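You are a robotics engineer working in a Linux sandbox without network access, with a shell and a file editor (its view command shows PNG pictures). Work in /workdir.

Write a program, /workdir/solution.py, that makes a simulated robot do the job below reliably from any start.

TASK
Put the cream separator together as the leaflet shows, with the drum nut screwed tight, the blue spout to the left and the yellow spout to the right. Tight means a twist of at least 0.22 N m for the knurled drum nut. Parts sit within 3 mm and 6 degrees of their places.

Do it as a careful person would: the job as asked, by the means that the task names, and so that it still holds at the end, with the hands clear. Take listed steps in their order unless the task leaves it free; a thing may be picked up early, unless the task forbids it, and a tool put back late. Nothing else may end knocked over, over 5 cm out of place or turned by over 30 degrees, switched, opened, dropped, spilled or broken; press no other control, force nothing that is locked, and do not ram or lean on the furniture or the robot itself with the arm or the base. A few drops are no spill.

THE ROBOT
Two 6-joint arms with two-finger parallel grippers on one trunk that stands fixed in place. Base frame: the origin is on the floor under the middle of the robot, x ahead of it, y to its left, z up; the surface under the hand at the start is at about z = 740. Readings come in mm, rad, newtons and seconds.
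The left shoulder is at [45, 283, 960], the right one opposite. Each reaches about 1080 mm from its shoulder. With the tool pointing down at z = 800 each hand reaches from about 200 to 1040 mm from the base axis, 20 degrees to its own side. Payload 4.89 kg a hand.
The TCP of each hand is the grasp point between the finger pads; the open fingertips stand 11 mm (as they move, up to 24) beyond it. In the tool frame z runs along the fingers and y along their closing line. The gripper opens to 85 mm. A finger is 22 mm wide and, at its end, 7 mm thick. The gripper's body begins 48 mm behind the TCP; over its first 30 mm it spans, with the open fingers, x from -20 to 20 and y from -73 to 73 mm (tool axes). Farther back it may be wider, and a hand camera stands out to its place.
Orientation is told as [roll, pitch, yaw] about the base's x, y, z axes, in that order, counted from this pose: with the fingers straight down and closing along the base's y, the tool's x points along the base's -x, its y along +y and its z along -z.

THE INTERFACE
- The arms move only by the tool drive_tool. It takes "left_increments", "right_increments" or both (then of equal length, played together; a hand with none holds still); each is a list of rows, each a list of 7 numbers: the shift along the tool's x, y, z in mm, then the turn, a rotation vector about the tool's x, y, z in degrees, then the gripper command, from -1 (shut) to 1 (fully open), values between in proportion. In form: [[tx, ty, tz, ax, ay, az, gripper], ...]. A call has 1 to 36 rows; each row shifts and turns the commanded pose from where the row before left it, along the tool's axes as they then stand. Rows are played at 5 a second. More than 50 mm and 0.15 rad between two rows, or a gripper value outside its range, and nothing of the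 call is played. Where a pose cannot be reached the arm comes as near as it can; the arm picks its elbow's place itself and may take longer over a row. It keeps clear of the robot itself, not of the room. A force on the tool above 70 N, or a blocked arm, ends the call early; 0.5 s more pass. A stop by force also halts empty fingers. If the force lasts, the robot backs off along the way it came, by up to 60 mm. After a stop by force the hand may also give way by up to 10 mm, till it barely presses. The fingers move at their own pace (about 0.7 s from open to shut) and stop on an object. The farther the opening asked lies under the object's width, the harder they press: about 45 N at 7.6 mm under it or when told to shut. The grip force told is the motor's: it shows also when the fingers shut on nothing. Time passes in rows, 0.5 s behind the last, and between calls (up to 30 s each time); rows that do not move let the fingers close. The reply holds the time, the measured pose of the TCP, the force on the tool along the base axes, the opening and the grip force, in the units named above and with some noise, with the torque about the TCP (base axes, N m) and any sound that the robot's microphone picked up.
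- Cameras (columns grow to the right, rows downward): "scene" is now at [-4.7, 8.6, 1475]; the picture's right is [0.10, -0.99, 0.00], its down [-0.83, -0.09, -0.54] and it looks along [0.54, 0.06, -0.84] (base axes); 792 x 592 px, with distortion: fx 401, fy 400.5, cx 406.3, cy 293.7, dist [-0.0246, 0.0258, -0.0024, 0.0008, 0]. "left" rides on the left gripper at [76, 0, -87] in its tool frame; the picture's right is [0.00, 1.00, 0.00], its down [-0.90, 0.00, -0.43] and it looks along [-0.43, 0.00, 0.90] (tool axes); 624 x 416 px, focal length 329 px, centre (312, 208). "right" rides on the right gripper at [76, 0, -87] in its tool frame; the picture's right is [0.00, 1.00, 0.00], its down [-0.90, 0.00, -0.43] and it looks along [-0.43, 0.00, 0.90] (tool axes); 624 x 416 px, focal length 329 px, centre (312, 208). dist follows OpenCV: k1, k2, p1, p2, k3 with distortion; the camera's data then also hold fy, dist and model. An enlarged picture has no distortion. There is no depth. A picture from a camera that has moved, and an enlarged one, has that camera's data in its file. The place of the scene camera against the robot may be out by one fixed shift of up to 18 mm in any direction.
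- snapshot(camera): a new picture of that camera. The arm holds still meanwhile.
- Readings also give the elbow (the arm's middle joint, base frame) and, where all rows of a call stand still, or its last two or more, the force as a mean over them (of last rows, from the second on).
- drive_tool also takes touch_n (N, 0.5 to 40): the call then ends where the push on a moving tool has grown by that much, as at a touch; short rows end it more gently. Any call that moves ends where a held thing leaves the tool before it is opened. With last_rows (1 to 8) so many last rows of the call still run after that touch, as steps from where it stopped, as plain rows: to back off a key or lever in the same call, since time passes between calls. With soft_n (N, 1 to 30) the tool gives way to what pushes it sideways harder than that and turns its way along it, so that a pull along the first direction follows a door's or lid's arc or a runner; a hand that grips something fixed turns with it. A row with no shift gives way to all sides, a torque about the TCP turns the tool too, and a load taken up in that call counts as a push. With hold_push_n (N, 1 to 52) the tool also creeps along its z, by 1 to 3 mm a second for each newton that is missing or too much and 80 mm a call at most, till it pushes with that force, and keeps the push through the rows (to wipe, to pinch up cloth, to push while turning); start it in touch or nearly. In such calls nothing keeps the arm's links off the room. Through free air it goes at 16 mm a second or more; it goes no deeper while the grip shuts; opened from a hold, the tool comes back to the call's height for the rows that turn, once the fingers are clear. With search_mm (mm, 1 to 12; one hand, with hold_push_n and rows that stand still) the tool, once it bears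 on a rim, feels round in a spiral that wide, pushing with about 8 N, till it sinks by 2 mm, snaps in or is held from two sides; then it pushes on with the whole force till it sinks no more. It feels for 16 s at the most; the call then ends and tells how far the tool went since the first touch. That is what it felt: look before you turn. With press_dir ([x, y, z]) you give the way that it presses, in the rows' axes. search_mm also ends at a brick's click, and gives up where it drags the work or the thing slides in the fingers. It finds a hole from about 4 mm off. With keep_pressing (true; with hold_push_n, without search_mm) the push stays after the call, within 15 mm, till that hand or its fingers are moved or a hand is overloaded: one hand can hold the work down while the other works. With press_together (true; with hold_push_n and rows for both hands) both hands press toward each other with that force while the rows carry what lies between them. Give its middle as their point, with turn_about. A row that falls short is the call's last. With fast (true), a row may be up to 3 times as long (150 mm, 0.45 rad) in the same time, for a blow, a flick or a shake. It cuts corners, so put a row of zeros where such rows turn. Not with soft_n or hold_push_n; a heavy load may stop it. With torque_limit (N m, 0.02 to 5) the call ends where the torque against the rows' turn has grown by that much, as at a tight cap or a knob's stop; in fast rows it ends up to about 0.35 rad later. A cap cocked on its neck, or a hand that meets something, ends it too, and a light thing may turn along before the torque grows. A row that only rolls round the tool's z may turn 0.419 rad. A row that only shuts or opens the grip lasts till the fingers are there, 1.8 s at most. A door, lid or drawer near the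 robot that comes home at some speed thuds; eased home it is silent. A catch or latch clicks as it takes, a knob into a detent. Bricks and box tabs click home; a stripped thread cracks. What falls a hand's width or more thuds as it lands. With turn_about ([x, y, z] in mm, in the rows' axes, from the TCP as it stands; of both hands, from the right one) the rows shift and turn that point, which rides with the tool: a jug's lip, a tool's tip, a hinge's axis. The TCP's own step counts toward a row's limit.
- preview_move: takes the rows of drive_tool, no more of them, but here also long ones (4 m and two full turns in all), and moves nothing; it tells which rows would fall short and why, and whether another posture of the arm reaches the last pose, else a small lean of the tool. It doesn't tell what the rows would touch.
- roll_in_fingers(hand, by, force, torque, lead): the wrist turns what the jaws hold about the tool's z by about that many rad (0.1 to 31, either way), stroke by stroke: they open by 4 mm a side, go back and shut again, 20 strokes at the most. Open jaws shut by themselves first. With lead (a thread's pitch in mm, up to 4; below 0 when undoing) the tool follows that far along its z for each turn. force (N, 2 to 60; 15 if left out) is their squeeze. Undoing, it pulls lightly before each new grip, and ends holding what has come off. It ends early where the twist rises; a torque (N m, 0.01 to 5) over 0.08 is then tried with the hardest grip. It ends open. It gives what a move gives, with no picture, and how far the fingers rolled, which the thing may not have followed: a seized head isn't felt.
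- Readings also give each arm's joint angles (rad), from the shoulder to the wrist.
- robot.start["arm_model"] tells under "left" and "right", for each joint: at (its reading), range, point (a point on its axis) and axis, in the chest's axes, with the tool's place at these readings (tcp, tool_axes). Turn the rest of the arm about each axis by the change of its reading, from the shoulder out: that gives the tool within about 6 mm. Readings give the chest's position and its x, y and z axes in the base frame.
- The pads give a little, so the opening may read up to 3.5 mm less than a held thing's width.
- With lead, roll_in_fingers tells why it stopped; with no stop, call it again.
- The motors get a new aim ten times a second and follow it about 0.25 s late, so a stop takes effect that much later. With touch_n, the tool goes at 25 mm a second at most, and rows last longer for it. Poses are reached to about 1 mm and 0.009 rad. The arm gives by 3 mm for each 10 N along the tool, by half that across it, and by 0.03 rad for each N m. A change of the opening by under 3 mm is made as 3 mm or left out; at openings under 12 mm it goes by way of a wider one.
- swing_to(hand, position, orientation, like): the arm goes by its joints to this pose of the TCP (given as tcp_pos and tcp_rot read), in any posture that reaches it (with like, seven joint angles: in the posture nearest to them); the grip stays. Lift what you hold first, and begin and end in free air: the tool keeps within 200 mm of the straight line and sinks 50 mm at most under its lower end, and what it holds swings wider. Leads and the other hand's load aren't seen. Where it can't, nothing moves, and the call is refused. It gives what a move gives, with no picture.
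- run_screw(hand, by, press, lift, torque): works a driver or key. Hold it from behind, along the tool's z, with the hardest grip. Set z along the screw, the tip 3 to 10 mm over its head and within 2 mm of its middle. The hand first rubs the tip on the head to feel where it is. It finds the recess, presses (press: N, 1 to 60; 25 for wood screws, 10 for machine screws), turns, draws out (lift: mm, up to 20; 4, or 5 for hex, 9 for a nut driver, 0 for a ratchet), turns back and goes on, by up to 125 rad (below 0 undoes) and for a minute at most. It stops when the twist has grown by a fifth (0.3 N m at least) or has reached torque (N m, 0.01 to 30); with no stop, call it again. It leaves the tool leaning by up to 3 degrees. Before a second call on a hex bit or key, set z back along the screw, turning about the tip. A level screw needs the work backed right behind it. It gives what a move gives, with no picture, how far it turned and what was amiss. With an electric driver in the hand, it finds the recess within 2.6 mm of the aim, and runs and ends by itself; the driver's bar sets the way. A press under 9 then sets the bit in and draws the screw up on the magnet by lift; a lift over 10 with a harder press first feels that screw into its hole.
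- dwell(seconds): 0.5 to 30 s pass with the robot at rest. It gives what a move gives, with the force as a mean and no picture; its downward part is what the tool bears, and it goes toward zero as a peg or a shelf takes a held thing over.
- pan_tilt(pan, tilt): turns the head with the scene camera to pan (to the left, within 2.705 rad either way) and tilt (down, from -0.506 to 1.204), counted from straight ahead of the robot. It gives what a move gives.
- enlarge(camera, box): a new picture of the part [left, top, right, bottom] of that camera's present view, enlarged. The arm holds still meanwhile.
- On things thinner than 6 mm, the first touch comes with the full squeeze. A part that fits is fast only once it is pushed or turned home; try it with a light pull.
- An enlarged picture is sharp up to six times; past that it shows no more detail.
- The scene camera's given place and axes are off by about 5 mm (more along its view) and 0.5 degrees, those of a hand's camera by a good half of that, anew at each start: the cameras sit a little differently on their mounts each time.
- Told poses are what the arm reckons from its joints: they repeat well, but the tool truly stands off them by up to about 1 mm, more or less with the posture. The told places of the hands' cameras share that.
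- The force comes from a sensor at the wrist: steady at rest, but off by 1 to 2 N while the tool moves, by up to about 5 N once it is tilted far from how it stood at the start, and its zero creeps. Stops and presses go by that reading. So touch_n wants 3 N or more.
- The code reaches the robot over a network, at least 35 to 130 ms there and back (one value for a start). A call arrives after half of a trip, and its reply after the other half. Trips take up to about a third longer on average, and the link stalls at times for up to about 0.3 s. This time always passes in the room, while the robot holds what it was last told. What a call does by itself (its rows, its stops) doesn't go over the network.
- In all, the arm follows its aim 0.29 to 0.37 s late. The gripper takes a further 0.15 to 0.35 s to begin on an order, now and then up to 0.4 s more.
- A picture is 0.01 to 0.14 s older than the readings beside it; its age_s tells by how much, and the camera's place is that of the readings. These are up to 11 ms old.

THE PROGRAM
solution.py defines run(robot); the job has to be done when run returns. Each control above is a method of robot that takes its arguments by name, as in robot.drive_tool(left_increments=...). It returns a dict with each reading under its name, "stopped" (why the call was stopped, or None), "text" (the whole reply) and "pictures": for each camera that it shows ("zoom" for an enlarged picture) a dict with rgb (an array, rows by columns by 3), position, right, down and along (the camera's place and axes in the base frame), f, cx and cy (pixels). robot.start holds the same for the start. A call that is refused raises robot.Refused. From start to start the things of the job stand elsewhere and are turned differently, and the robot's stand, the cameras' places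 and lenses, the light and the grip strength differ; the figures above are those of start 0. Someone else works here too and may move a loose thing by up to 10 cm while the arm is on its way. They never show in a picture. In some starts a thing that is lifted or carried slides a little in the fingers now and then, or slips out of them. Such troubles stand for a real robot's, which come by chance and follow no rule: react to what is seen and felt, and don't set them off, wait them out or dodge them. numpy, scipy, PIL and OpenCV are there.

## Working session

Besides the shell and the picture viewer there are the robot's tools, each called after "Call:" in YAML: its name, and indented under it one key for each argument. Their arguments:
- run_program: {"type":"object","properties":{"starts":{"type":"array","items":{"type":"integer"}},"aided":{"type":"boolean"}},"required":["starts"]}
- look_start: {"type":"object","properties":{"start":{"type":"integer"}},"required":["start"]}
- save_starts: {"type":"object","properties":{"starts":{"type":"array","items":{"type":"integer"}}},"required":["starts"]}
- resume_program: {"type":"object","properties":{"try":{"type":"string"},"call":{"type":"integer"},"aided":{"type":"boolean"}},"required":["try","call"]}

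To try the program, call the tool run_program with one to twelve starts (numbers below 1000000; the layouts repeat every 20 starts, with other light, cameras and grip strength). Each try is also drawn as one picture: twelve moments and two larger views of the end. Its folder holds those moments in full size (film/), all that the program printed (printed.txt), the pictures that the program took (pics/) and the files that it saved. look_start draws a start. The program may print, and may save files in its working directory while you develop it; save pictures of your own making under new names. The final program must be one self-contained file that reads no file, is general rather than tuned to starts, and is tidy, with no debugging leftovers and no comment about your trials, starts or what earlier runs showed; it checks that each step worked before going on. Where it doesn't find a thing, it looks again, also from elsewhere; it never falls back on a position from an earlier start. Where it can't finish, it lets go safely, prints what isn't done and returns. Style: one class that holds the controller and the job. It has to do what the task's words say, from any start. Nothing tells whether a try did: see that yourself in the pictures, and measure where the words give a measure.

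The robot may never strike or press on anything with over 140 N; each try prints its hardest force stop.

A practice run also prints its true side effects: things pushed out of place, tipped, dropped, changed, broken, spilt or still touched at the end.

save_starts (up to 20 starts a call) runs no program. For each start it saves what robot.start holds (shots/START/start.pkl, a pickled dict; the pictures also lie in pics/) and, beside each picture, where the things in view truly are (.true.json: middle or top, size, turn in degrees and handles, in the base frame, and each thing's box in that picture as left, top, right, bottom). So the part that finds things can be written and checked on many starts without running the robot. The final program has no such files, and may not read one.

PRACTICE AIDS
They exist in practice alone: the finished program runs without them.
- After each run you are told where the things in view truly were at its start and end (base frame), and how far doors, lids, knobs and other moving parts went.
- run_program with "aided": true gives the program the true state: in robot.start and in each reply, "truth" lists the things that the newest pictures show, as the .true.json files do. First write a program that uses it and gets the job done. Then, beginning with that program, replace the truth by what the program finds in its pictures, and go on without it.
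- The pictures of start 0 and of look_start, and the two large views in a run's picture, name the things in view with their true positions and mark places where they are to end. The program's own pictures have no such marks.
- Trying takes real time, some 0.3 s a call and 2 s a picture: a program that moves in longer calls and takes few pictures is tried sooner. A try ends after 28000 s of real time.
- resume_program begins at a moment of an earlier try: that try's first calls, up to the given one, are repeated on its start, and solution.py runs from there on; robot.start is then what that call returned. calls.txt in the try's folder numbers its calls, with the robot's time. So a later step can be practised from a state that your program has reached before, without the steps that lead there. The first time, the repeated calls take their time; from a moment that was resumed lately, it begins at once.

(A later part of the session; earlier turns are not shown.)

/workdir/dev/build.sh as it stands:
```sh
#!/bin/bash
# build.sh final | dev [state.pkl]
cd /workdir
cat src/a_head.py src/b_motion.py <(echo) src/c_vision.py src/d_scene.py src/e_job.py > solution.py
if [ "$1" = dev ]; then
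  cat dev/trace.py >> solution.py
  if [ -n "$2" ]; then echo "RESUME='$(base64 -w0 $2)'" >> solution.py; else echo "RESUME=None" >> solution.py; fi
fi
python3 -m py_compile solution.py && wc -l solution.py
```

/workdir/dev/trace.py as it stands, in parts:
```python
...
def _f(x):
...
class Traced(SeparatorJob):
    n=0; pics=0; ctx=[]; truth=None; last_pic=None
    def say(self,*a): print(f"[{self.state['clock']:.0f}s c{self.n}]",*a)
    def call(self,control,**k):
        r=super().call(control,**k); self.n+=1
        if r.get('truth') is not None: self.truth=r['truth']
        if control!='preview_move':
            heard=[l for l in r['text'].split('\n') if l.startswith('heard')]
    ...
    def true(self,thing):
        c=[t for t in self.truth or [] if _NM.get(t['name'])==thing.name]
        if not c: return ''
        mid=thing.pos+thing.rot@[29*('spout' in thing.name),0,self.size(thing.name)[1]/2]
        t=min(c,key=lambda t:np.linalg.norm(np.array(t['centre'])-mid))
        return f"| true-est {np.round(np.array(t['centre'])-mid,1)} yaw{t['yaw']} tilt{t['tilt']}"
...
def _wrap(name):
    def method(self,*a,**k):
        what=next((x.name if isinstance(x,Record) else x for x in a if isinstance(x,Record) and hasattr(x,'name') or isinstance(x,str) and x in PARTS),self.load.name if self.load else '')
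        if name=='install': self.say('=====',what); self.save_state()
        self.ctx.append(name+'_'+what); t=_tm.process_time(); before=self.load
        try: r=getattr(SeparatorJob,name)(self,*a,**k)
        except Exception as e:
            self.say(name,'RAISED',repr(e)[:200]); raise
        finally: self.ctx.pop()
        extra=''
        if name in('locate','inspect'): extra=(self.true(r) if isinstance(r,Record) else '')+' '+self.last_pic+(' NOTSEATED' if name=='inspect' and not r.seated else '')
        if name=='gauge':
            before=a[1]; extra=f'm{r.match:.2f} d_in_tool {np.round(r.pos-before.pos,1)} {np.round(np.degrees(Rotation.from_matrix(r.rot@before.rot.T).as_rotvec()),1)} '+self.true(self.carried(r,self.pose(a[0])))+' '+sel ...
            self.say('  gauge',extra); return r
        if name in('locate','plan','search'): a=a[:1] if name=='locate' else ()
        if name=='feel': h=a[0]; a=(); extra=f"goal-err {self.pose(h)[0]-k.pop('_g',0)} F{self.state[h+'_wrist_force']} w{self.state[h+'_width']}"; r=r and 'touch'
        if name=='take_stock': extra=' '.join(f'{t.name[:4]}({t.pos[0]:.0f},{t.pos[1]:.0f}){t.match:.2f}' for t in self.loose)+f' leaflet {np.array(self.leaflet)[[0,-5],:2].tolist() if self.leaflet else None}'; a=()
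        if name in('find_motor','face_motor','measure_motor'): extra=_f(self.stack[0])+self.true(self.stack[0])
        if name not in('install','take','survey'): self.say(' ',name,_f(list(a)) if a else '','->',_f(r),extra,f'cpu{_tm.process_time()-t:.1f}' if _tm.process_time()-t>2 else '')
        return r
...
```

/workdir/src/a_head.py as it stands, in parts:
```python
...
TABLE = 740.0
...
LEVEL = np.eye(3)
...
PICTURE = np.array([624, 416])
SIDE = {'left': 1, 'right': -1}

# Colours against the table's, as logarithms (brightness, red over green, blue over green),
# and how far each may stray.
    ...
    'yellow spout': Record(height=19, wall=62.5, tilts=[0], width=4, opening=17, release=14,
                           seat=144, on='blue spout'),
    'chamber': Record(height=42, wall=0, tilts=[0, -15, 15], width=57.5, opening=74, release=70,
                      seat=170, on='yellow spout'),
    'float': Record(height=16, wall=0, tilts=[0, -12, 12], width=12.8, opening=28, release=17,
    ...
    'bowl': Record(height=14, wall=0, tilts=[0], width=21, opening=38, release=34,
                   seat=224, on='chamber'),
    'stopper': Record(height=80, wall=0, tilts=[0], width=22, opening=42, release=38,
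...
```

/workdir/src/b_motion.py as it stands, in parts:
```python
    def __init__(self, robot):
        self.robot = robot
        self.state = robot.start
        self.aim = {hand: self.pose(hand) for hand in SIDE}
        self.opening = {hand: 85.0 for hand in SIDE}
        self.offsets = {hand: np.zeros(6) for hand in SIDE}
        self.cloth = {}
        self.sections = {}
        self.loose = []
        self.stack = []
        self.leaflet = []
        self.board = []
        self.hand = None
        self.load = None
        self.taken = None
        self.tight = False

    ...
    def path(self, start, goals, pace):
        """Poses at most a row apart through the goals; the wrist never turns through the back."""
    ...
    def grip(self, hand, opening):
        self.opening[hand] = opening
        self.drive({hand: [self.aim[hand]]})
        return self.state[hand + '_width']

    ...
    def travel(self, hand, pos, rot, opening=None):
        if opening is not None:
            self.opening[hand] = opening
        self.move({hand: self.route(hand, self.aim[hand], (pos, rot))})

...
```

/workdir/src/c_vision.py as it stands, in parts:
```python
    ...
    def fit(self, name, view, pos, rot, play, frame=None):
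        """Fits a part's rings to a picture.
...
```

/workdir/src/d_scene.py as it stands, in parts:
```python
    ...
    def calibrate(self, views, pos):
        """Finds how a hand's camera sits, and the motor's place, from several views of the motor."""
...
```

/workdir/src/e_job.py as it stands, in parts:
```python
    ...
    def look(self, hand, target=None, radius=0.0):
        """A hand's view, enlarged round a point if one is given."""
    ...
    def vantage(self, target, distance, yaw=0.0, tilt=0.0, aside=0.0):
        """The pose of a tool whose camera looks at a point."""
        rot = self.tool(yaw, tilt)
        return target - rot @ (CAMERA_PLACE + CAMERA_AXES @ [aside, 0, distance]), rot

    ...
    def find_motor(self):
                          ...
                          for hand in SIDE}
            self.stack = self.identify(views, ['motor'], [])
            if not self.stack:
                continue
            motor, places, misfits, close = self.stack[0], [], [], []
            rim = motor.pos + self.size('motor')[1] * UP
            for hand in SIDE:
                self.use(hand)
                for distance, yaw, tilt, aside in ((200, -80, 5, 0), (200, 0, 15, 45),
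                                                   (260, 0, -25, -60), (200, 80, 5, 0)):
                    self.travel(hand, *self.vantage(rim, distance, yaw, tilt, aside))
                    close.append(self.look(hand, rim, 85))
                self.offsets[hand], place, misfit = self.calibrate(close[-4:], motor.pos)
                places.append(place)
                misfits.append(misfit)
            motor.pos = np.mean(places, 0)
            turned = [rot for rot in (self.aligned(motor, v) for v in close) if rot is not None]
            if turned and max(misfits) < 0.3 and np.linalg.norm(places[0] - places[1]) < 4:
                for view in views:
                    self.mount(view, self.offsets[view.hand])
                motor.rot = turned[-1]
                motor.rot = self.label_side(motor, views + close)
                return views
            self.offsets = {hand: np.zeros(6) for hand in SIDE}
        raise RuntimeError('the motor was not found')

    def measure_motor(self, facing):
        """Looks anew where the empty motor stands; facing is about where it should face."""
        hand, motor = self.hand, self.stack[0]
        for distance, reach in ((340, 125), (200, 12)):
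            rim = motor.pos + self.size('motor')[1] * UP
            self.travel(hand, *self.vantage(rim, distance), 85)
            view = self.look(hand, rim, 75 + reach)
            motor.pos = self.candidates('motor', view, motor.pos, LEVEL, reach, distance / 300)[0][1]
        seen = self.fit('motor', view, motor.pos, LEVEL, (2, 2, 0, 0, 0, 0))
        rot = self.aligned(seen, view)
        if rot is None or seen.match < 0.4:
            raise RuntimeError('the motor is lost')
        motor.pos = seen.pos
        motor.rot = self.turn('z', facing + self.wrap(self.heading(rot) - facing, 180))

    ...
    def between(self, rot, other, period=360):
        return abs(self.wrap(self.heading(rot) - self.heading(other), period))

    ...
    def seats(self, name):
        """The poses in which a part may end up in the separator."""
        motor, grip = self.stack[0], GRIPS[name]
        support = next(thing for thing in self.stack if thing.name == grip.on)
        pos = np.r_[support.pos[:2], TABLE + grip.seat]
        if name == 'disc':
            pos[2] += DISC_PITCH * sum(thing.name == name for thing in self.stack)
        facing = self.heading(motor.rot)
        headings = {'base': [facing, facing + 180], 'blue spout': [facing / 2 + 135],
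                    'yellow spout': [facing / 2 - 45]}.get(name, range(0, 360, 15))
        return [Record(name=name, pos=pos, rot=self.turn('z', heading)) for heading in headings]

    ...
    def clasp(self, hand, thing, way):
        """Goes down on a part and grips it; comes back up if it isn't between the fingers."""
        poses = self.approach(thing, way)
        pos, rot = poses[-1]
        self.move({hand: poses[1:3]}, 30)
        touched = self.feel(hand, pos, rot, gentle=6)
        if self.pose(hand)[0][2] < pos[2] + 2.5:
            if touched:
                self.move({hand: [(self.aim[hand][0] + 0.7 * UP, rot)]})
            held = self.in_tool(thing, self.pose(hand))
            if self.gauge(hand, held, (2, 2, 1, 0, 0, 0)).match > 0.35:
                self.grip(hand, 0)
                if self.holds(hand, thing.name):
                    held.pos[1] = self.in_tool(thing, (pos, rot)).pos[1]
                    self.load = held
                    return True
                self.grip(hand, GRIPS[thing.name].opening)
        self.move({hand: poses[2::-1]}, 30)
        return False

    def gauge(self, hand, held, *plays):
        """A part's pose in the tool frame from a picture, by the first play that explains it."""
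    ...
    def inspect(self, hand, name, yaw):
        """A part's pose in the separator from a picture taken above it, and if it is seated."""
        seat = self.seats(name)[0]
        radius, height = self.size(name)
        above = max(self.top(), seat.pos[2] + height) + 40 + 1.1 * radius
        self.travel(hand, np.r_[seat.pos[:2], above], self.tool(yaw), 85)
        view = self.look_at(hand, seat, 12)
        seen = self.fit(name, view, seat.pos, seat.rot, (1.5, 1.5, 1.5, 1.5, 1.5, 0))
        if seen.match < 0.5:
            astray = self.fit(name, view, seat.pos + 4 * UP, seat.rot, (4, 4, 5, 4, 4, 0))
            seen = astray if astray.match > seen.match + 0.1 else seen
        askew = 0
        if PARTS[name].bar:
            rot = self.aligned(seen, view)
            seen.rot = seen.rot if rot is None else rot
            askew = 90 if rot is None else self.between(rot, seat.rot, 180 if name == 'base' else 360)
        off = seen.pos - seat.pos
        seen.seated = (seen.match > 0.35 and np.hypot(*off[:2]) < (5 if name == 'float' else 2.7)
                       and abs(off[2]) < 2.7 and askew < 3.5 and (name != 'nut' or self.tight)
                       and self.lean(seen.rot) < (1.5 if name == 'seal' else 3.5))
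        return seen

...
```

```bash
cd /workdir && cat > /tmp/e1.py <<'EOF'
import sys; sys.path.insert(0,'dev'); from ed import *
sub(A,"        self.cloth = {}\n","        self.axis = {hand: np.zeros(2) for hand in SIDE}\n        self.cloth = {}\n")
sub(A,"seat=144, on='blue spout'","seat=144, on='motor'")
sub(A,"seat=170, on='yellow spout'","seat=170, on='motor'")
sub(A,"seat=224, on='chamber'","seat=224, on='motor'")
sub(E,"""                for distance, yaw, tilt, aside in ((200, -80, 5, 0), (200, 0, 15, 45),
                                                   (260, 0, -25, -60), (200, 80, 5, 0)):
                    self.travel(hand, *self.vantage(rim, distance, yaw, tilt, aside))
                    close.append(self.look(hand, rim, 85))
                self.offsets[hand], place, misfit = self.calibrate(close[-4:], motor.pos)
                places.append(place)
                misfits.append(misfit)
            motor.pos = np.mean(places, 0)
""","""                for stand in ((200, -80, 5, 0), (260, 0, -25, -60), (200, 80, 5, 0),
                              (200, 0, 15, 45), (140, 0, 0, 0)):
                    self.travel(hand, *self.vantage(rim, *stand))
                    close.append(self.look(hand, rim, 85))
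                self.offsets[hand], place, misfit = self.calibrate(close[-5:], motor.pos)
                self.axis[hand] = self.fit('motor', close[-1], place, LEVEL, NEAR).pos[:2]
                places.append(place)
                misfits.append(misfit)
            motor.pos, motor.off = np.mean(places, 0), np.zeros(2)
""")
sub(E,"motor.rot = turned[-1]\n","motor.rot = min(turned, key=lambda rot: sum(self.between(rot, other, 180)\n                                                            for other in turned))\n")
sub(E,"for distance, reach in ((340, 125), (200, 12)):","for distance, reach in ((340, 125), (140, 12)):")
sub(E,"""        seen = self.fit('motor', view, motor.pos, LEVEL, (2, 2, 0, 0, 0, 0))
""","""        seen = self.fit('motor', view, motor.pos, LEVEL, NEAR)
""")
sub(E,"""        motor.pos = seen.pos
        motor.rot = self.turn""","""        moved = seen.pos[:2] - self.axis[hand]
        self.axis = {side: axis + moved for side, axis in self.axis.items()}
        motor.pos = np.r_[self.axis[hand], TABLE]
        motor.rot = self.turn""")
sub(E,"pos = np.r_[support.pos[:2], TABLE + grip.seat]","pos = np.r_[self.axis[self.hand] + 0.6 * support.off, TABLE + grip.seat]")
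sub(E,"""        off = seen.pos - seat.pos
        seen.seated""","""        off, seen.off = seen.pos - seat.pos, seen.pos[:2] - self.axis[hand]
        seen.seated""")
sub(A,"SIDE = {'left': 1, 'right': -1}\n","SIDE = {'left': 1, 'right': -1}\nNEAR = (2, 2, 1, 0, 0, 0)\n")
sub(E,"self.gauge(hand, held, (2, 2, 1, 0, 0, 0))","self.gauge(hand, held, NEAR)")
sub(T,"""    def say(self,*a): print(f"[{self.state['clock']:.0f}s c{self.n}]",*a)""","""    def say(self,*a):
        line=' '.join([f"[{self.state['clock']:.0f}s c{self.n}]",*map(str,a)])
        open('log.txt','a').write(line+'\\n')
        if any(k in line for k in('heard','RAISED','NOTSEATED','search','put_back')) or 'STOP' in line and 'torque asked' not in line: print(line[:170])""")
sub(T,"extra=_f(self.stack[0])+self.true(self.stack[0])","extra=_f(self.stack[0])+self.true(self.stack[0])+str(self.axis)")
EOF
python3 /tmp/e1.py && dev/build.sh dev
```

```text
Traceback (most recent call last):
  File "/tmp/e1.py", line 2, in <module>
    sub(A,"        self.cloth = {}\n","        self.axis = {hand: np.zeros(2) for hand in SIDE}\n        self.cloth = {}\n")
    ~~~^^^^^^^^^^^^^^^^^^^^^^^^^^^^^^^^^^^^^^^^^^^^^^^^^^^^^^^^^^^^^^^^^^^^^^^^^^^^^^^^^^^^^^^^^^^^^^^^^^^^^^^^^^^^^^^^^^^^^
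  File "/workdir/dev/ed.py", line 2, in sub
    s=open(p).read(); assert old in s,(p,old); open(p,'w').write(s.replace(old,new) if cnt==0 else s.replace(old,new,cnt))
                             ^^^^^^^^
AssertionError: ('/workdir/src/a_head.py', '        self.cloth = {}\n')
```

Call:
run_program:
  starts: [1,3,4,5,6,8]
  aided: true

```text
start 1: the program ran to its end; ended at 680 s after 353 calls; force stops 0; side effects: none; picture: runs/019_start1/film.png
truly, at the start (base frame, mm): separator motor middle [470.0, 100.0, 792.0], turned -90.0 degrees; drum base middle [318.0, -71.0, 799.0], turned 28.0 degrees; rubber seal middle [274.0, 165.0, 759.0], turned -94.0 degrees; cone disc middle [471.0, -67.0, 753.0], turned -161.0 degrees; cone disc middle [611.0, 146.0, 753.0], turned 12.0 degrees; cone disc middle [453.0, -165.0, 753.0], turned -75.0 degrees; cone disc middle [591.0, -80.0, 753.0], turned 178.0 degrees; cone disc middle [603.0, 50.0, 753.0], turned 124.0 degrees; cone disc middle [583.0, -220.0, 753.0], turned -7.0 degrees; parting disc middle [583.0, -372.0, 755.0], turned 113.0 degrees; drum hood middle [438.0, -356.0, 786.0], turned -91.0 degrees; skim milk spout middle [418.0, 470.0, 777.0], turned 93.0 degrees; cream spout middle [308.0, -305.0, 763.0], turned -85.0 degrees; float chamber middle [499.0, 293.0, 771.0], turned -89.0 degrees; float middle [389.0, 220.0, 752.0], turned -96.0 degrees; milk bowl middle [725.0, 329.0, 781.0], turned -157.0 degrees
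truly, at the end (base frame, mm): separator motor middle [470.0, 100.0, 792.0], turned -90.0 degrees; drum hood middle [362.0, -457.0, 777.0], turned 17.0 degrees; skim milk spout middle [471.0, 128.0, 875.0], turned 90.0 degrees; cream spout middle [471.0, 69.0, 907.0], turned -90.0 degrees; float chamber middle [472.0, 98.0, 941.0], turned -102.0 degrees; float middle [473.0, 97.0, 953.0], turned -96.0 degrees; milk bowl middle [472.0, 97.0, 1005.0], turned -149.0 degrees; milk stopper middle [472.0, 96.0, 1023.0], turned -94.0 degrees; drying board middle [276.0, 197.0, 751.0], turned -94.0 degrees
0>]  
[601s c307]   locate [left] -> <float [390.1 219.  740.2] h0.0 l0.0 m0.84> | true-est [-1.1 -0.  -0.2] yaw-97.0 tilt0 v089_locate_float 
[605s c309]   feel free at [384.9 218.3 782.9] vs goal [-0.3  0.6  0.5] F[0.3, 0.1, 0.2] w28.4
[605s c310]   gauge m0.85 d_in_tool [0.6 1.1 1.1] [-0. -0.  0.] | true-est [-0.5 -0.9  1. ] yaw-97.0 tilt0 v090_gauge_float
[608s c311]   grip [left, 0] -> 12.40  
[613s c314]   gauge m0.84 d_in_tool [0.6 0.7 1.5] [-0. -0. -0.] | true-est [-0.3 -1.1  1.2] yaw-96.0 tilt0 v091_gauge_float
[618s c316]   feel touch at [468.6  96.1 984.2] vs goal [-0.   0.6  5.9] F[0.2, -0.5, 0.8] w12.4
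[619s c317]   grip [left, 17] -> 17.60  
[623s c320]   inspect [left, float, 14.93] -> <float [473.3  97.7 940.5] h0.0 l0.7 m0.69> | true-est [-0.2 -0.7  0.5] yaw-96.0 tilt0 v092_inspect_float 
[623s c320] ===== bowl
[623s c321]   plan  -> [left, <way yaw0 t0 s0 out0>]  
[626s c323]   locate [left] -> <bowl [725.7 328.9 740.4] h0.0 l0.0 m1.06> | true-est [-0.7  0.1 -0.4] yaw-157.0 tilt0 v093_locate_bowl 
[632s c325]   feel free at [725.8 329.7 779.7] vs goal [0.1 0.8 1. ] F[0.4, -0.8, 0.2] w38.4
[632s c326]   gauge m1.06 d_in_tool [1.6 1.1 0.9] [-0. -0. -0.] | true-est [ 0.9 -1.   0.5] yaw-157.0 tilt0 v094_gauge_bowl
[634s c327]   grip [left, 0] -> 22.00  
[641s c330]   gauge m1.08 d_in_tool [0.4 0.7 3.1] [ 0.5 -1.3 -0. ] | true-est [ 0.3 -1.3  2.3] yaw-150.0 tilt0 v095_gauge_bowl
[645s c332]   feel touch at [ 474.3   96.7 1004.1] vs goal [-0.3  0.2  4.8] F[0.5, -0.2, 0.4] w21.2
[646s c333]   grip [left, 34] -> 34.00  
[650s c336]   inspect [left, bowl, -0.23] -> <bowl [473.4  96.5 964.5] h0.0 l0.6 m1.04> | true-est [-1.1  0.2 -0.5] yaw-149.0 tilt0 v096_inspect_bowl 
[650s c336] ===== stopper
[650s c337]   plan  -> [left, <way yaw0 t0 s0 out0>]  
[653s c339]   locate [left] -> <stopper [280.5 251.8 745.4] h0.0 l0.0 m1.29>  v097_locate_stopper 
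[657s c341]   feel free at [281.1 252.1 849.6] vs goal [ 0.6  0.3 -0.1] F[0.4, -0.6, -0.5] w42.0
[657s c342]   gauge m1.17 d_in_tool [-0.   0.7  1.6] [ 0.  0. -0.]  v098_gauge_stopper
[660s c343]   grip [left, 0] -> 22.00  
[666s c346]   gauge m0.89 d_in_tool [-0.4  0.6  1.7] [-0. -0. -0.]  v099_gauge_stopper
[673s c348]   feel touch at [ 473.4   96.  1076.3] vs goal [-0.2  0.1  4.4] F[0.6, -0.5, 0.6] w22.0
[674s c349]   grip [left, 38] -> 38.40  
[678s c352]   inspect [left, stopper, 0.12] -> <stopper [473.9  97.3 971.3] h-0.0 l0.6 m1.38>  v100_inspect_stopper 
The separator is assembled.
[680s c353] end

start 3: the program ran to its end; ended at 765 s after 380 calls; force stops 0; side effects: none; picture: runs/019_start3/film.png
truly, at the start (base frame, mm): separator motor middle [504.0, 102.0, 792.0], turned -179.0 degrees; drum base middle [338.0, -59.0, 799.0], turned 39.0 degrees; rubber seal middle [295.0, 183.0, 759.0], turned -93.0 degrees; cone disc middle [456.0, -74.0, 753.0], turned -110.0 degrees; cone disc middle [461.0, -169.0, 753.0], turned 90.0 degrees; cone disc middle [450.0, -274.0, 753.0], turned -152.0 degrees; cone disc middle [589.0, -28.0, 753.0], turned -90.0 degrees; cone disc middle [545.0, -108.0, 753.0], turned -78.0 degrees; cone disc middle [583.0, -224.0, 753.0], turned -79.0 degrees; parting disc middle [561.0, -416.0, 755.0], turned 109.0 degrees; drum hood middle [392.0, -455.0, 786.0], turned -75.0 degrees; skim milk spout middle [309.0, 440.0, 777.0], turned 96.0 degrees; cream spout middle [321.0, -270.0, 763.0], turned -89.0 degrees; float chamber middle [578.0, 286.0, 771.0], turned -82.0 degrees; float middle [450.0, 282.0, 752.0], turned -1.0 degrees; milk bowl middle [514.0, 525.0, 781.0], turned -161.0 degrees
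truly, at the end (base frame, mm): separator motor middle [505.0, 102.0, 792.0], turned -91.0 degrees; drum base middle [505.0, 101.0, 873.0], turned 90.0 degrees; skim milk spout middle [504.0, 130.0, 875.0], turned 91.0 degrees; cream spout middle [505.0, 71.0, 907.0], turned -90.0 degrees; float chamber middle [505.0, 99.0, 941.0], turned -82.0 degrees; float middle [455.0, 455.0, 752.0], turned -104.0 degrees; milk bowl middle [514.0, 525.0, 781.0], turned -161.0 degrees; milk stopper middle [300.0, 270.0, 796.0], turned -93.0 degrees; drying board middle [297.0, 215.0, 751.0], turned -93.0 degrees
 float, -0.03] -> <float [506.9  99.9 941.3] h-0.0 l0.1 m0.19> | true-est [ -51.9  355.1 -201.3] yaw-104.0 tilt0 v100_inspect_float NOTSEATED 
[676s c325]   inspect [left, float, 69.97] -> <float [505.6  98.3 940.2] h-0.0 l0.6 m0.17> | true-est [ -50.6  356.8 -200.2] yaw-104.0 tilt0 v101_inspect_float NOTSEATED 
[682s c327]   inspect [left, float, -70.03] -> <float [505.3 100.3 940.2] h-0.0 l0.2 m0.15> | true-est [ -50.3  354.7 -200.2] yaw-104.0 tilt0 v102_inspect_float NOTSEATED 
[696s c340]   take_stock  -> None bowl(515,524)1.19 floa(457,451)0.83 stop(301,270)1.17 leaflet [[677.0, -240.0], [677.0, 40.0]] cpu5.0
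[696s c340] plan RAISED RuntimeError('there is no room to take the float')
[696s c340] take RAISED RuntimeError('there is no room to take the float')
Trouble with the float: there is no room to take the float
[703s c342]   inspect [left, float, -0.11] -> <float [504.3  99.3 940.1] h-0.0 l0.1 m0.19> | true-est [ -49.4  355.7 -200.1] yaw-104.0 tilt0 v111_inspect_float NOTSEATED 
[707s c344]   inspect [left, float, 69.89] -> <float [504.3  98.4 940.4] h0.0 l0.6 m0.18> | true-est [ -49.3  356.5 -200.4] yaw-104.0 tilt0 v112_inspect_float NOTSEATED 
[712s c346]   inspect [left, float, -70.11] -> <float [505.4 100.3 940.2] h0.0 l0.5 m0.15> | true-est [ -50.4  354.6 -200.2] yaw-104.0 tilt0 v113_inspect_float NOTSEATED 
[726s c359]   take_stock  -> None bowl(516,524)1.16 floa(456,451)0.89 stop(300,270)1.15 leaflet [[677.0, -240.0], [677.0, 40.0]] cpu5.0
[726s c359] plan RAISED RuntimeError('there is no room to take the float')
[726s c359] take RAISED RuntimeError('there is no room to take the float')
Trouble with the float: there is no room to take the float
[733s c361]   inspect [left, float, -0.00] -> <float [504.2  99.2 940.1] h-0.0 l0.6 m0.21> | true-est [ -49.3  355.7 -200.1] yaw-104.0 tilt0 v122_inspect_float NOTSEATED 
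[737s c363]   inspect [left, float, 70.00] -> <float [505.2  98.2 940.2] h-0.0 l0.3 m0.17> | true-est [ -50.3  356.8 -200.2] yaw-104.0 tilt0 v123_inspect_float NOTSEATED 
[743s c365]   inspect [left, float, -70.00] -> <float [504.6  99.9 940. ] h0.0 l0.4 m0.16> | true-est [ -49.5  355.1 -200. ] yaw-104.0 tilt0 v124_inspect_float NOTSEATED 
[757s c378]   take_stock  -> None bowl(516,525)1.23 floa(457,451)0.83 stop(300,271)1.19 leaflet [[677.0, -240.0], [677.0, 40.0]] cpu5.0
[757s c378] install RAISED RuntimeError('the float could not be fitted')
Stopped: the float could not be fitted. Not fitted: float, bowl, stopper.
[765s c380] end

start 4: the program ran to its end; ended at 45 s after 29 calls; force stops 0; side effects: none; picture: runs/019_start4/film.png
truly, at the start (base frame, mm): separator motor middle [565.0, 153.0, 792.0], turned -91.0 degrees; drum base middle [390.0, -16.0, 799.0], turned -93.0 degrees; rubber seal middle [388.0, 208.0, 759.0], turned -84.0 degrees; cone disc middle [704.0, 70.0, 753.0], turned 121.0 degrees; cone disc middle [532.0, -10.0, 753.0], turned 118.0 degrees; cone disc middle [562.0, -117.0, 753.0], turned -179.0 degrees; cone disc middle [744.0, 182.0, 753.0], turned 67.0 degrees; cone disc middle [643.0, -42.0, 753.0], turned 4.0 degrees; cone disc middle [675.0, -152.0, 753.0], turned -14.0 degrees; parting disc middle [658.0, -314.0, 755.0], turned -88.0 degrees; drum hood middle [556.0, -310.0, 786.0], turned -162.0 degrees; skim milk spout middle [407.0, 511.0, 777.0], turned 89.0 degrees; cream spout middle [393.0, -201.0, 763.0], turned -92.0 degrees; float chamber middle [603.0, 369.0, 771.0], turned -89.0 degrees; float middle [493.0, 286.0, 752.0], turned -106.0 degrees; milk bowl middle [642.0, 593.0, 781.0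], turned -9.0 degrees
truly, at the end (base frame, mm): separator motor middle [565.0, 153.0, 792.0], turned -91.0 degrees; drum base middle [390.0, -16.0, 799.0], turned -93.0 degrees; rubber seal middle [388.0, 208.0, 759.0], turned -84.0 degrees; cone disc middle [704.0, 70.0, 753.0], turned 121.0 degrees; cone disc middle [532.0, -10.0, 753.0], turned 118.0 degrees; cone disc middle [562.0, -117.0, 753.0], turned -179.0 degrees; cone disc middle [744.0, 182.0, 753.0], turned 67.0 degrees; cone disc middle [643.0, -42.0, 753.0], turned 4.0 degrees; cone disc middle [675.0, -152.0, 753.0], turned -14.0 degrees; parting disc middle [658.0, -314.0, 755.0], turned -88.0 degrees; drum hood middle [556.0, -310.0, 786.0], turned -162.0 degrees; skim milk spout middle [407.0, 511.0, 777.0], turned 89.0 degrees; cream spout middle [393.0, -201.0, 763.0], turned -92.0 degrees; float chamber middle [603.0, 369.0, 771.0], turned -89.0 degrees; float middle [493.0, 286.0, 752.0], turned -106.0 degrees; milk bowl middle [642.0, 593.0, 781.0], turned -9.0 degrees
[27s c22]   calibrate [<views>, [565.7 149.3 740. ]] -> [[-1.3  1.6  4.4  0.1 -0.7  3.4], [565.3 152.6 740. ], 0.15]  
[40s c28] find_motor RAISED RuntimeError('the right arm fell short')
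Stopped: the right arm fell short. Not fitted: base, seal, disc, disc, disc, disc, disc, disc, parting disc, hood, nut, blue spout, yellow spout, chamber, float, bowl, stopper.
[44s c29] end

start 5: the program ran to its end; ended at 645 s after 324 calls; force stops 0; side effects: none; picture: runs/019_start5/film.png
truly, at the start (base frame, mm): separator motor middle [520.0, 150.0, 792.0], turned -90.0 degrees; drum base middle [368.0, -38.0, 799.0], turned -90.0 degrees; rubber seal middle [332.0, 220.0, 759.0], turned -95.0 degrees; cone disc middle [471.0, 5.0, 753.0], turned -85.0 degrees; cone disc middle [550.0, -17.0, 753.0], turned -95.0 degrees; cone disc middle [501.0, -164.0, 753.0], turned -87.0 degrees; cone disc middle [669.0, 109.0, 753.0], turned -98.0 degrees; cone disc middle [664.0, 8.0, 753.0], turned -98.0 degrees; cone disc middle [622.0, -120.0, 753.0], turned -25.0 degrees; parting disc middle [436.0, -373.0, 755.0], turned 139.0 degrees; drum hood middle [607.0, -349.0, 786.0], turned -91.0 degrees; skim milk spout middle [373.0, 514.0, 777.0], turned 82.0 degrees; cream spout middle [383.0, -204.0, 763.0], turned -92.0 degrees; float chamber middle [533.0, 371.0, 771.0], turned -89.0 degrees; float middle [691.0, 214.0, 752.0], turned -46.0 degrees; milk bowl middle [625.0, 568.0, 781.0], turned 91.0 degrees
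truly, at the end (base frame, mm): separator motor middle [520.0, 150.0, 792.0], turned -90.0 degrees; drum base middle [520.0, 150.0, 873.0], turned -90.0 degrees; rubber seal middle [520.0, 151.0, 825.0], turned -78.0 degrees; cone disc middle [520.0, 151.0, 880.0], turned -85.0 degrees; cone disc middle [520.0, 151.0, 864.0], turned -95.0 degrees; cone disc middle [519.0, 151.0, 840.0], turned -86.0 degrees; cone disc middle [520.0, 151.0, 872.0], turned -98.0 degrees; cone disc middle [520.0, 151.0, 856.0], turned -98.0 degrees; cone disc middle [520.0, 151.0, 848.0], turned -24.0 degrees; skim milk spout middle [520.0, 180.0, 875.0], turned 90.0 degrees; cream spout middle [520.0, 122.0, 907.0], turned -90.0 degrees; float chamber middle [521.0, 152.0, 941.0], turned -89.0 degrees; float middle [522.0, 152.0, 953.0], turned -45.0 degrees; milk bowl middle [522.0, 152.0, 1005.0], turned 91.0 degrees; milk stopper middle [521.0, 153.0, 1023.0], turned -94.0 degrees; knurled drum nut middle [520.0, 150.0, 927.0], turned -49.0 degrees
aw0 t-12 s0 out0>]  
[565s c278]   locate [left] -> <float [691.1 214.1 740.1] h0.0 l0.0 m0.91> | true-est [-0.1 -0.1 -0.1] yaw-46.0 tilt0 v077_locate_float 
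[569s c280]   feel free at [697.1 214.1 782.3] vs goal [ 0.9  0.  -0. ] F[-0.8, -1.5, 0.8] w27.6
[569s c281]   gauge m0.75 d_in_tool [-0.1 -0.2  0.8] [0. 0. 0.] | true-est [-0.   0.1  0.7] yaw-46.0 tilt0 v078_gauge_float
[571s c282]   grip [left, 0] -> 12.80  
[577s c285]   gauge m0.78 d_in_tool [-0.1  0.2  0.9] [0. 0. 0.] | true-est [0.6 0.2 0.9] yaw-46.0 tilt0 v079_gauge_float
[582s c287]   feel touch at [528.2 151.9 983.4] vs goal [0.7 0.5 6.3] F[-0.6, -1.2, 1.0] w12.8
[583s c288]   grip [left, 17] -> 17.60  
[587s c291]   inspect [left, float, -0.21] -> <float [522.1 152.  940.4] h0.0 l0.2 m0.75> | true-est [-0.1 -0.   0.6] yaw-46.0 tilt0 v080_inspect_float 
[587s c291] ===== bowl
[587s c292]   plan  -> [left, <way yaw0 t0 s0 out0>]  
[590s c294]   locate [left] -> <bowl [625.3 568.2 740.3] h0.0 l0.0 m1.10> | true-est [-0.3 -0.2 -0.3] yaw91.0 tilt0 v081_locate_bowl 
[597s c296]   feel free at [625.3 568.3 779.1] vs goal [0.  0.1 0.6] F[-0.1, -1.0, 1.0] w38.4
[597s c297]   gauge m1.10 d_in_tool [ 0.7 -0.1  0.9] [ 0. -0.  0.] | true-est [ 0.5 -0.   0.6] yaw91.0 tilt0 v082_gauge_bowl
[599s c298]   grip [left, 0] -> 22.00  
[606s c301]   gauge m1.08 d_in_tool [0.6 0.1 1. ] [-0. -0.  0.] | true-est [ 0.6 -0.2  0.5] yaw91.0 tilt0 v083_gauge_bowl
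[610s c303]   feel touch at [ 522.4  151.9 1003. ] vs goal [0.3 0.6 6.2] F[-1.0, -0.9, 1.9] w22.0
[611s c304]   grip [left, 34] -> 34.40  
[615s c307]   inspect [left, bowl, 0.17] -> <bowl [522.3 152.  964.4] h0.0 l0.1 m1.08> | true-est [-0.2 -0.1 -0.4] yaw91.0 tilt0 v084_inspect_bowl 
[615s c307] ===== stopper
[615s c308]   plan  -> [left, <way yaw0 t0 s0 out0>]  
[618s c310]   locate [left] -> <stopper [338.8 306.3 745.6] h0.0 l0.0 m1.17>  v085_locate_stopper 
[622s c312]   feel free at [338.7 305.6 849.7] vs goal [-0.1 -0.7 -0.1] F[0.2, -0.7, 1.1] w42.0
[622s c313]   gauge m1.02 d_in_tool [-0.5 -0.2  2. ] [ 0. -0.  0.]  v086_gauge_stopper
[624s c314]   grip [left, 0] -> 22.00  
[630s c317]   gauge m1.03 d_in_tool [-0.3 -0.2  1.7] [ 0. -0.  0.]  v087_gauge_stopper
[637s c319]   feel touch at [ 521.6  152.  1076.6] vs goal [-0.2 -0.3  4.8] F[0.6, -1.4, 1.8] w22.0
[638s c320]   grip [left, 38] -> 38.80  
[642s c323]   inspect [left, stopper, 0.29] -> <stopper [522.2 151.5 971.1] h0.0 l0.6 m1.48>  v088_inspect_stopper 
The separator is assembled.
[644s c324] end

start 6: the program ran to its end; ended at 614 s after 367 calls; force stops 0; side effects: none; picture: runs/019_start6/film.png
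truly, at the start (base frame, mm): separator motor middle [470.0, 100.0, 792.0], turned -90.0 degrees; drum base middle [355.0, -53.0, 799.0], turned 0.0 degrees; rubber seal middle [278.0, 161.0, 759.0], turned -97.0 degrees; cone disc middle [628.0, 96.0, 753.0], turned 61.0 degrees; cone disc middle [423.0, -159.0, 753.0], turned -145.0 degrees; cone disc middle [538.0, -267.0, 753.0], turned 101.0 degrees; cone disc middle [619.0, -18.0, 753.0], turned 103.0 degrees; cone disc middle [615.0, -115.0, 753.0], turned 109.0 degrees; cone disc middle [494.0, -63.0, 753.0], turned 92.0 degrees; parting disc middle [547.0, -388.0, 755.0], turned 43.0 degrees; drum hood middle [389.0, -464.0, 786.0], turned -17.0 degrees; skim milk spout middle [301.0, 458.0, 777.0], turned 89.0 degrees; cream spout middle [298.0, -222.0, 763.0], turned -90.0 degrees; float chamber middle [545.0, 300.0, 771.0], turned -66.0 degrees; float middle [402.0, 278.0, 752.0], turned -111.0 degrees; milk bowl middle [532.0, 533.0, 781.0], turned -139.0 degrees
truly, at the end (base frame, mm): separator motor middle [470.0, 100.0, 792.0], turned -90.0 degrees; drum base middle [470.0, 100.0, 873.0], turned 90.0 degrees; rubber seal middle [470.0, 101.0, 825.0], turned -82.0 degrees; cone disc middle [470.0, 100.0, 880.0], turned 65.0 degrees; cone disc middle [470.0, 100.0, 848.0], turned -144.0 degrees; cone disc middle [470.0, 100.0, 856.0], turned 109.0 degrees; cone disc middle [470.0, 100.0, 872.0], turned 92.0 degrees; drum hood middle [316.0, -430.0, 786.0], turned -17.0 degrees; skim milk spout middle [469.0, 129.0, 875.0], turned 90.0 degrees; cream spout middle [470.0, 70.0, 907.0], turned -90.0 degrees; float chamber middle [471.0, 99.0, 941.0], turned -66.0 degrees; float middle [471.0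, 99.0, 953.0], turned -96.0 degrees; milk bowl middle [471.0, 98.0, 1005.0], turned -143.0 degrees; milk stopper middle [471.0, 98.0, 1023.0], turned -98.0 degrees; knurled drum nut middle [470.0, 100.0, 927.0], turned 129.0 degrees; drying board middle [282.0, 193.0, 751.0], turned -97.0 degrees
s0 out0>]  
[534s c321]   locate [left] -> <float [402.1 278.1 740. ] h0.0 l0.0 m0.85> | true-est [-0.1 -0.1 -0. ] yaw-111.0 tilt0 v074_locate_float 
[538s c323]   feel free at [402.  278.5 780.8] vs goal [-0.1  0.4  0.3] F[-0.1, -0.5, -0.5] w28.0
[538s c324]   gauge m0.85 d_in_tool [-0.   0.2  0.4] [ 0. -0. -0.] | true-est [-0.2 -0.3  0.3] yaw-111.0 tilt0 v075_gauge_float
[541s c325]   grip [left, 0] -> 12.80  
[546s c328]   gauge m0.92 d_in_tool [-0.1  0.   0.6] [ 0. -0. -0.] | true-est [-0.4 -0.4  0.9] yaw-96.0 tilt0 v076_gauge_float
[551s c330]   feel touch at [469.7 100.2 981.8] vs goal [0.1 0.6 6.5] F[0.6, -0.1, 0.4] w12.8
[552s c331]   grip [left, 17] -> 17.20  
[556s c334]   inspect [left, float, -0.11] -> <float [470.3 100.1 940.8] h0.0 l0.2 m0.71> | true-est [-0.2 -0.2  0.2] yaw-96.0 tilt0 v077_inspect_float 
[556s c334] ===== bowl
[556s c335]   plan  -> [left, <way yaw0 t0 s0 out0>]  
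[559s c337]   locate [left] -> <bowl [532.4 533.2 740.6] h0.0 l0.0 m1.06> | true-est [-0.4 -0.2 -0.6] yaw-139.0 tilt0 v078_locate_bowl 
[566s c339]   feel free at [532.9 533.3 779.2] vs goal [0.5 0.1 0.3] F[0.3, 0.0, -0.3] w38.0
[566s c340]   gauge m1.10 d_in_tool [0.3 0.3 1. ] [ 0. -0. -0.] | true-est [-0.2 -0.4  0.3] yaw-139.0 tilt0 v079_gauge_bowl
[568s c341]   grip [left, 0] -> 20.80  
[574s c344]   gauge m1.05 d_in_tool [0.2 0.2 1. ] [0. 0. 0.] | true-est [-0.  -0.1  0.6] yaw-143.0 tilt0 v080_gauge_bowl
[578s c346]   feel touch at [ 471.6   98.8 1003. ] vs goal [ 1.  -0.8  6.4] F[0.1, -0.1, 0.1] w20.8
[580s c347]   grip [left, 34] -> 34.40  
[584s c350]   inspect [left, bowl, -0.17] -> <bowl [471.   98.4 964.5] h0.0 l0.1 m1.09> | true-est [ 0.   0.5 -0.5] yaw-143.0 tilt0 v081_inspect_bowl 
[584s c350] ===== stopper
[584s c351]   plan  -> [left, <way yaw0 t0 s0 out0>]  
[587s c353]   locate [left] -> <stopper [289.8 247.4 745.5] h0.0 l0.0 m1.14>  v082_locate_stopper 
[591s c355]   feel free at [290.  247.8 850.1] vs goal [0.2 0.4 0.3] F[-0.1, -0.4, -0.5] w42.4
[591s c356]   gauge m1.15 d_in_tool [-0.4  0.1  1.5] [ 0.  0. -0.]  v083_gauge_stopper
[594s c357]   grip [left, 0] -> 21.60  
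[600s c360]   gauge m1.19 d_in_tool [0.2 0.3 0.7] [-0.  0. -0.]  v084_gauge_stopper
[606s c362]   feel touch at [ 472.1   98.5 1077.3] vs goal [0.7 0.4 6. ] F[0.4, 0.5, 1.1] w21.6
[608s c363]   grip [left, 38] -> 38.00  
[611s c366]   inspect [left, stopper, -0.11] -> <stopper [471.2  98.7 971.7] h-0.0 l0.4 m1.45>  v085_inspect_stopper 
The separator is assembled.
[614s c367] end

start 8: the program ran to its end; ended at 716 s after 397 calls; force stops 0; side effects: none; picture: runs/019_start8/film.png
truly, at the start (base frame, mm): separator motor middle [509.0, -9.0, 792.0], turned 88.0 degrees; drum base middle [341.0, -187.0, 799.0], turned 88.0 degrees; rubber seal middle [341.0, 99.0, 759.0], turned -87.0 degrees; cone disc middle [499.0, -161.0, 753.0], turned -68.0 degrees; cone disc middle [694.0, -69.0, 753.0], turned -121.0 degrees; cone disc middle [618.0, -540.0, 753.0], turned 111.0 degrees; cone disc middle [607.0, -136.0, 753.0], turned -86.0 degrees; cone disc middle [511.0, -430.0, 753.0], turned 173.0 degrees; cone disc middle [619.0, -347.0, 753.0], turned -113.0 degrees; parting disc middle [625.0, -225.0, 755.0], turned -66.0 degrees; drum hood middle [471.0, -282.0, 786.0], turned -151.0 degrees; skim milk spout middle [426.0, 377.0, 777.0], turned -67.0 degrees; cream spout middle [377.0, -457.0, 763.0], turned -104.0 degrees; float chamber middle [522.0, 162.0, 771.0], turned -97.0 degrees; float middle [643.0, 214.0, 752.0], turned 0.0 degrees; milk bowl middle [687.0, 368.0, 781.0], turned 90.0 degrees
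truly, at the end (base frame, mm): separator motor middle [508.0, -7.0, 792.0], turned -89.0 degrees; drum base middle [508.0, -7.0, 873.0], turned 91.0 degrees; rubber seal middle [508.0, -8.0, 825.0], turned -84.0 degrees; cone disc middle [499.0, -161.0, 753.0], turned -68.0 degrees; cone disc middle [508.0, -7.0, 856.0], turned -121.0 degrees; cone disc middle [618.0, -540.0, 753.0], turned 111.0 degrees; cone disc middle [607.0, -138.0, 753.0], turned -77.0 degrees; cone disc middle [508.0, -7.0, 840.0], turned 170.0 degrees; cone disc middle [508.0, -7.0, 848.0], turned -106.0 degrees; parting disc middle [625.0, -225.0, 755.0], turned -66.0 degrees; drum hood middle [471.0, -282.0, 786.0], turned -151.0 degrees; skim milk spout middle [426.0, 377.0, 777.0], turned -67.0 degrees; cream spout middle [377.0, -457.0, 763.0], turned -104.0 degrees; float chamber middle [522.0, 162.0, 771.0], turned -97.0 degrees; float middle [643.0, 214.0, 752.0], turned 0.0 degrees; milk bowl middle [687.0, 368.0, 781.0], turned 90.0 degrees
.21 disc(609,-139)1.32 disc(501,-162)1.31 nut(335,-24)1.17 stop(337,182)1.10 leaflet [[747.0, -495.0], [747.0, -215.0]] cpu12.8
[620s c352]   plan  -> [right, <way yaw0 t0 s0 out0>]  
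[623s c354]   locate [right] -> <disc [ 607.8 -138.   739.8] h0.0 l0.0 m0.93> | true-est [-0.8 -0.  -0.3] yaw-79.0 tilt0 v129_locate_disc 
[627s c356]   feel free at [ 607.5 -138.3  784.2] vs goal [-0.3 -0.3  0.2] F[0.1, 0.2, 0.4] w48.2
[627s c357]   gauge m0.93 d_in_tool [0.6 0.2 0.6] [-0. -0.  0.] | true-est [-0.2 -0.2  0.2] yaw-79.0 tilt0 v130_gauge_disc
[630s c358]   grip [right, 0] -> 30.20  
[635s c361]   gauge m0.89 d_in_tool [0.3 0.3 0.9] [0. 0. 0.] | true-est [-0.2  0.2  1.3] yaw-79.0 tilt0 v131_gauge_disc
[642s c363]   feel free at [508.6  -7.5 896.2] vs goal [ 0.4  0.1 -0.6] F[-0.1, 0.2, 0.7] w29.9
[644s c365]   gauge m0.89 d_in_tool [ 0.3 -0.   0.1] [ 0. -0. -0.] | true-est [-0.9  0.2  1.2] yaw-78.0 tilt0 v132_gauge_disc
[652s c367]   feel free at [507.7  -7.3 896.9] vs goal [-0.7  0.2 -0. ] F[0.3, 0.5, 0.6] w29.9
[654s c369]   gauge m0.90 d_in_tool [ 0.  0. -0.] [-0. -0. -0.] | true-est [-0.4 -0.   0.8] yaw-77.0 tilt0 v133_gauge_disc
[661s c371]   feel free at [508.4  -7.4 897. ] vs goal [-0.1  0.1  0.1] F[-0.2, 0.2, 0.2] w29.9
Trouble with the disc: the disc does not go onto its seat
[671s c374]   feel touch at [ 608.  -138.5  784.2] vs goal [-0.1 -0.2  5. ] F[-0.1, 0.2, 1.5] w29.9
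[672s c375]   grip [right, 48] -> 48.20  
[675s c376]   put_back [right] -> None  
[677s c378]   inspect [right, disc, -0.05] -> <disc [506.5  -7.2 858.7] h-0.0 l1.5 m0.30> | true-est [  1.2   0.2 -16.2] yaw-121.0 tilt0 v134_inspect_disc NOTSEATED 
[680s c380]   inspect [right, disc, 69.95] -> <disc [506.9  -8.4 858.3] h-0.0 l1.0 m0.23> | true-est [  0.9   1.2 -15.8] yaw-121.0 tilt0 v135_inspect_disc NOTSEATED 
[686s c382]   inspect [right, disc, -70.05] -> <disc [507.6  -6.6 858.1] h0.0 l0.7 m0.24> | true-est [  0.3  -0.2 -15.6] yaw-121.0 tilt0 v136_inspect_disc NOTSEATED 
[700s c395]   take_stock  -> None bowl(687,367)1.19 blue(416,404)1.33 yell(384,-429)1.06 cham(524,159)1.29 hood(471,-283)1.32 floa(642,214)1.22 part(626,-227)1.23 disc(608,-140)1.31 disc(502,-162)1.31 nut(333,-24)1.16 stop(336,184)1.16 leaflet [[747.0, -495.0], [747.0, -215.0]] cpu12.9
[700s c395] install RAISED RuntimeError('the disc could not be fitted')
Stopped: the disc could not be fitted. Not fitted: disc, disc, parting disc, hood, nut, blue spout, yellow spout, chamber, float, bowl, stopper.
[716s c397] end
```

```bash
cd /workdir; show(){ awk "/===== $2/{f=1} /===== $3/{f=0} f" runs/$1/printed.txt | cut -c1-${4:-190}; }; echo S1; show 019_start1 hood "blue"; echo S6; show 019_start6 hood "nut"
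```

```text
S1
[322s c191] ===== hood
[322s c192]   plan  -> [right, <way yaw0 t0 s0 out0>]  
[326s c194]   locate [right] -> <hood [ 438.1 -355.5  740.1] h0.0 l0.0 m0.94> | true-est [-0.1 -0.5 -0.1] yaw-91.0 tilt0 v057_locate_hood 
[330s c196]   feel free at [ 438.5 -355.3  845.8] vs goal [ 0.4  0.2 -0.2] F[-0.1, 0.5, 0.6] w52.4
[330s c197]   gauge m1.20 d_in_tool [-0.3  0.1  0.8] [ 0. -0.  0.] | true-est [-0.3 -0.6  0.7] yaw-91.0 tilt0 v058_gauge_hood
[332s c198]   grip [right, 0] -> 34.00  
[337s c200]     ['heard: thud']
[337s c200]    STOP stopped in row 12 (right hand): the held thing left the tool; the commanded pose is now the measured one
Trouble with the hood: stopped in row 12 (right hand): the held thing left the tool; the commanded pose is now the measured one
[338s c201]   grip [right, 46] -> 46.00  
[342s c204]   inspect [right, hood, -0.00] -> <hood [469.5  99.  827.4] h-0.0 l2.2 m0.46> | true-est [-108.3 -557.6  -96.3] yaw17.0 tilt118 v059_inspect_hood 
[342s c204] ===== nut
[342s c205]   plan  -> [right, <way yaw-15 t0 s0 out0>]  
[346s c207]   locate [right] -> <nut [341.6  49.3 740. ] h0.0 l0.0 m0.96>  v060_locate_nut 
[350s c209]   feel free at [341.8  49.5 764.9] vs goal [ 0.2  0.2 -0. ] F[-0.2, 0.3, 0.0] w54.0
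[350s c210]   gauge m0.93 d_in_tool [-0.2  0.3  0.6] [-0. -0. -0.]  v061_gauge_nut
[352s c211]   grip [right, 0] -> 37.60  
[356s c214]   gauge m0.93 d_in_tool [-0.2  0.3  0.6] [-0.  0.  0.]  v062_gauge_nut
[360s c216]   feel touch at [470.1  99.9 950.9] vs goal [-0.4 -0.  12.4] F[-0.5, 0.6, -0.1] w37.6
[402s c217]    roll 9.006 5 [470.   99.6 948.4]
[444s c218]    roll 9.006 5 [469.6 100.  945.7]
[460s c219]    STOP the twist at the wrist rose to the torque asked for
[460s c219]    roll 1.047 2 [469.9 100.  945.4]
[462s c220]   grip [right, 54] -> 53.60  
[465s c223]   inspect [right, nut, 34.61] -> <nut [469.9 100.4 919.7] h-0.0 l0.0 m0.83>  v063_inspect_nut 
S6
[302s c177] ===== hood
[302s c178]   plan  -> [right, <way yaw0 t0 s0 out0>]  
[306s c180]   locate [right] -> <hood [ 388.8 -464.2  739.9] h0.0 l0.0 m0.95> | true-est [0.2 0.2 0.1] yaw-17.0 tilt0 v053_locate_hood 
[310s c182]   feel free at [ 388.9 -464.2  845.5] vs goal [ 0.1  0.  -0.3] F[0.2, 0.9, 0.8] w52.4
[310s c183]   gauge m0.11 d_in_tool [0.1 0.3 0.2] [ 0.  0. -0.] | true-est [-72.7  33.9   0.3] yaw-17.0 tilt0 v054_gauge_hood
[312s c185]   plan  -> [right, <way yaw0 t0 s0 out0>]  
[314s c187]   locate [right] -> None  v055_locate_hood 
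[316s c189]   search  -> None  
[317s c247] plan RAISED RuntimeError('there is no room to take the hood')
[317s c247] take RAISED RuntimeError('there is no room to take the hood')
Trouble with the hood: there is no room to take the hood
[323s c249]   inspect [left, hood, 0.05] -> <hood [470.9  99.6 826.3] h-0.0 l1.3 m0.56> | true-est [-155.9 -529.7  -86.2] yaw-17.0 tilt0 v057_inspect_hood 
```

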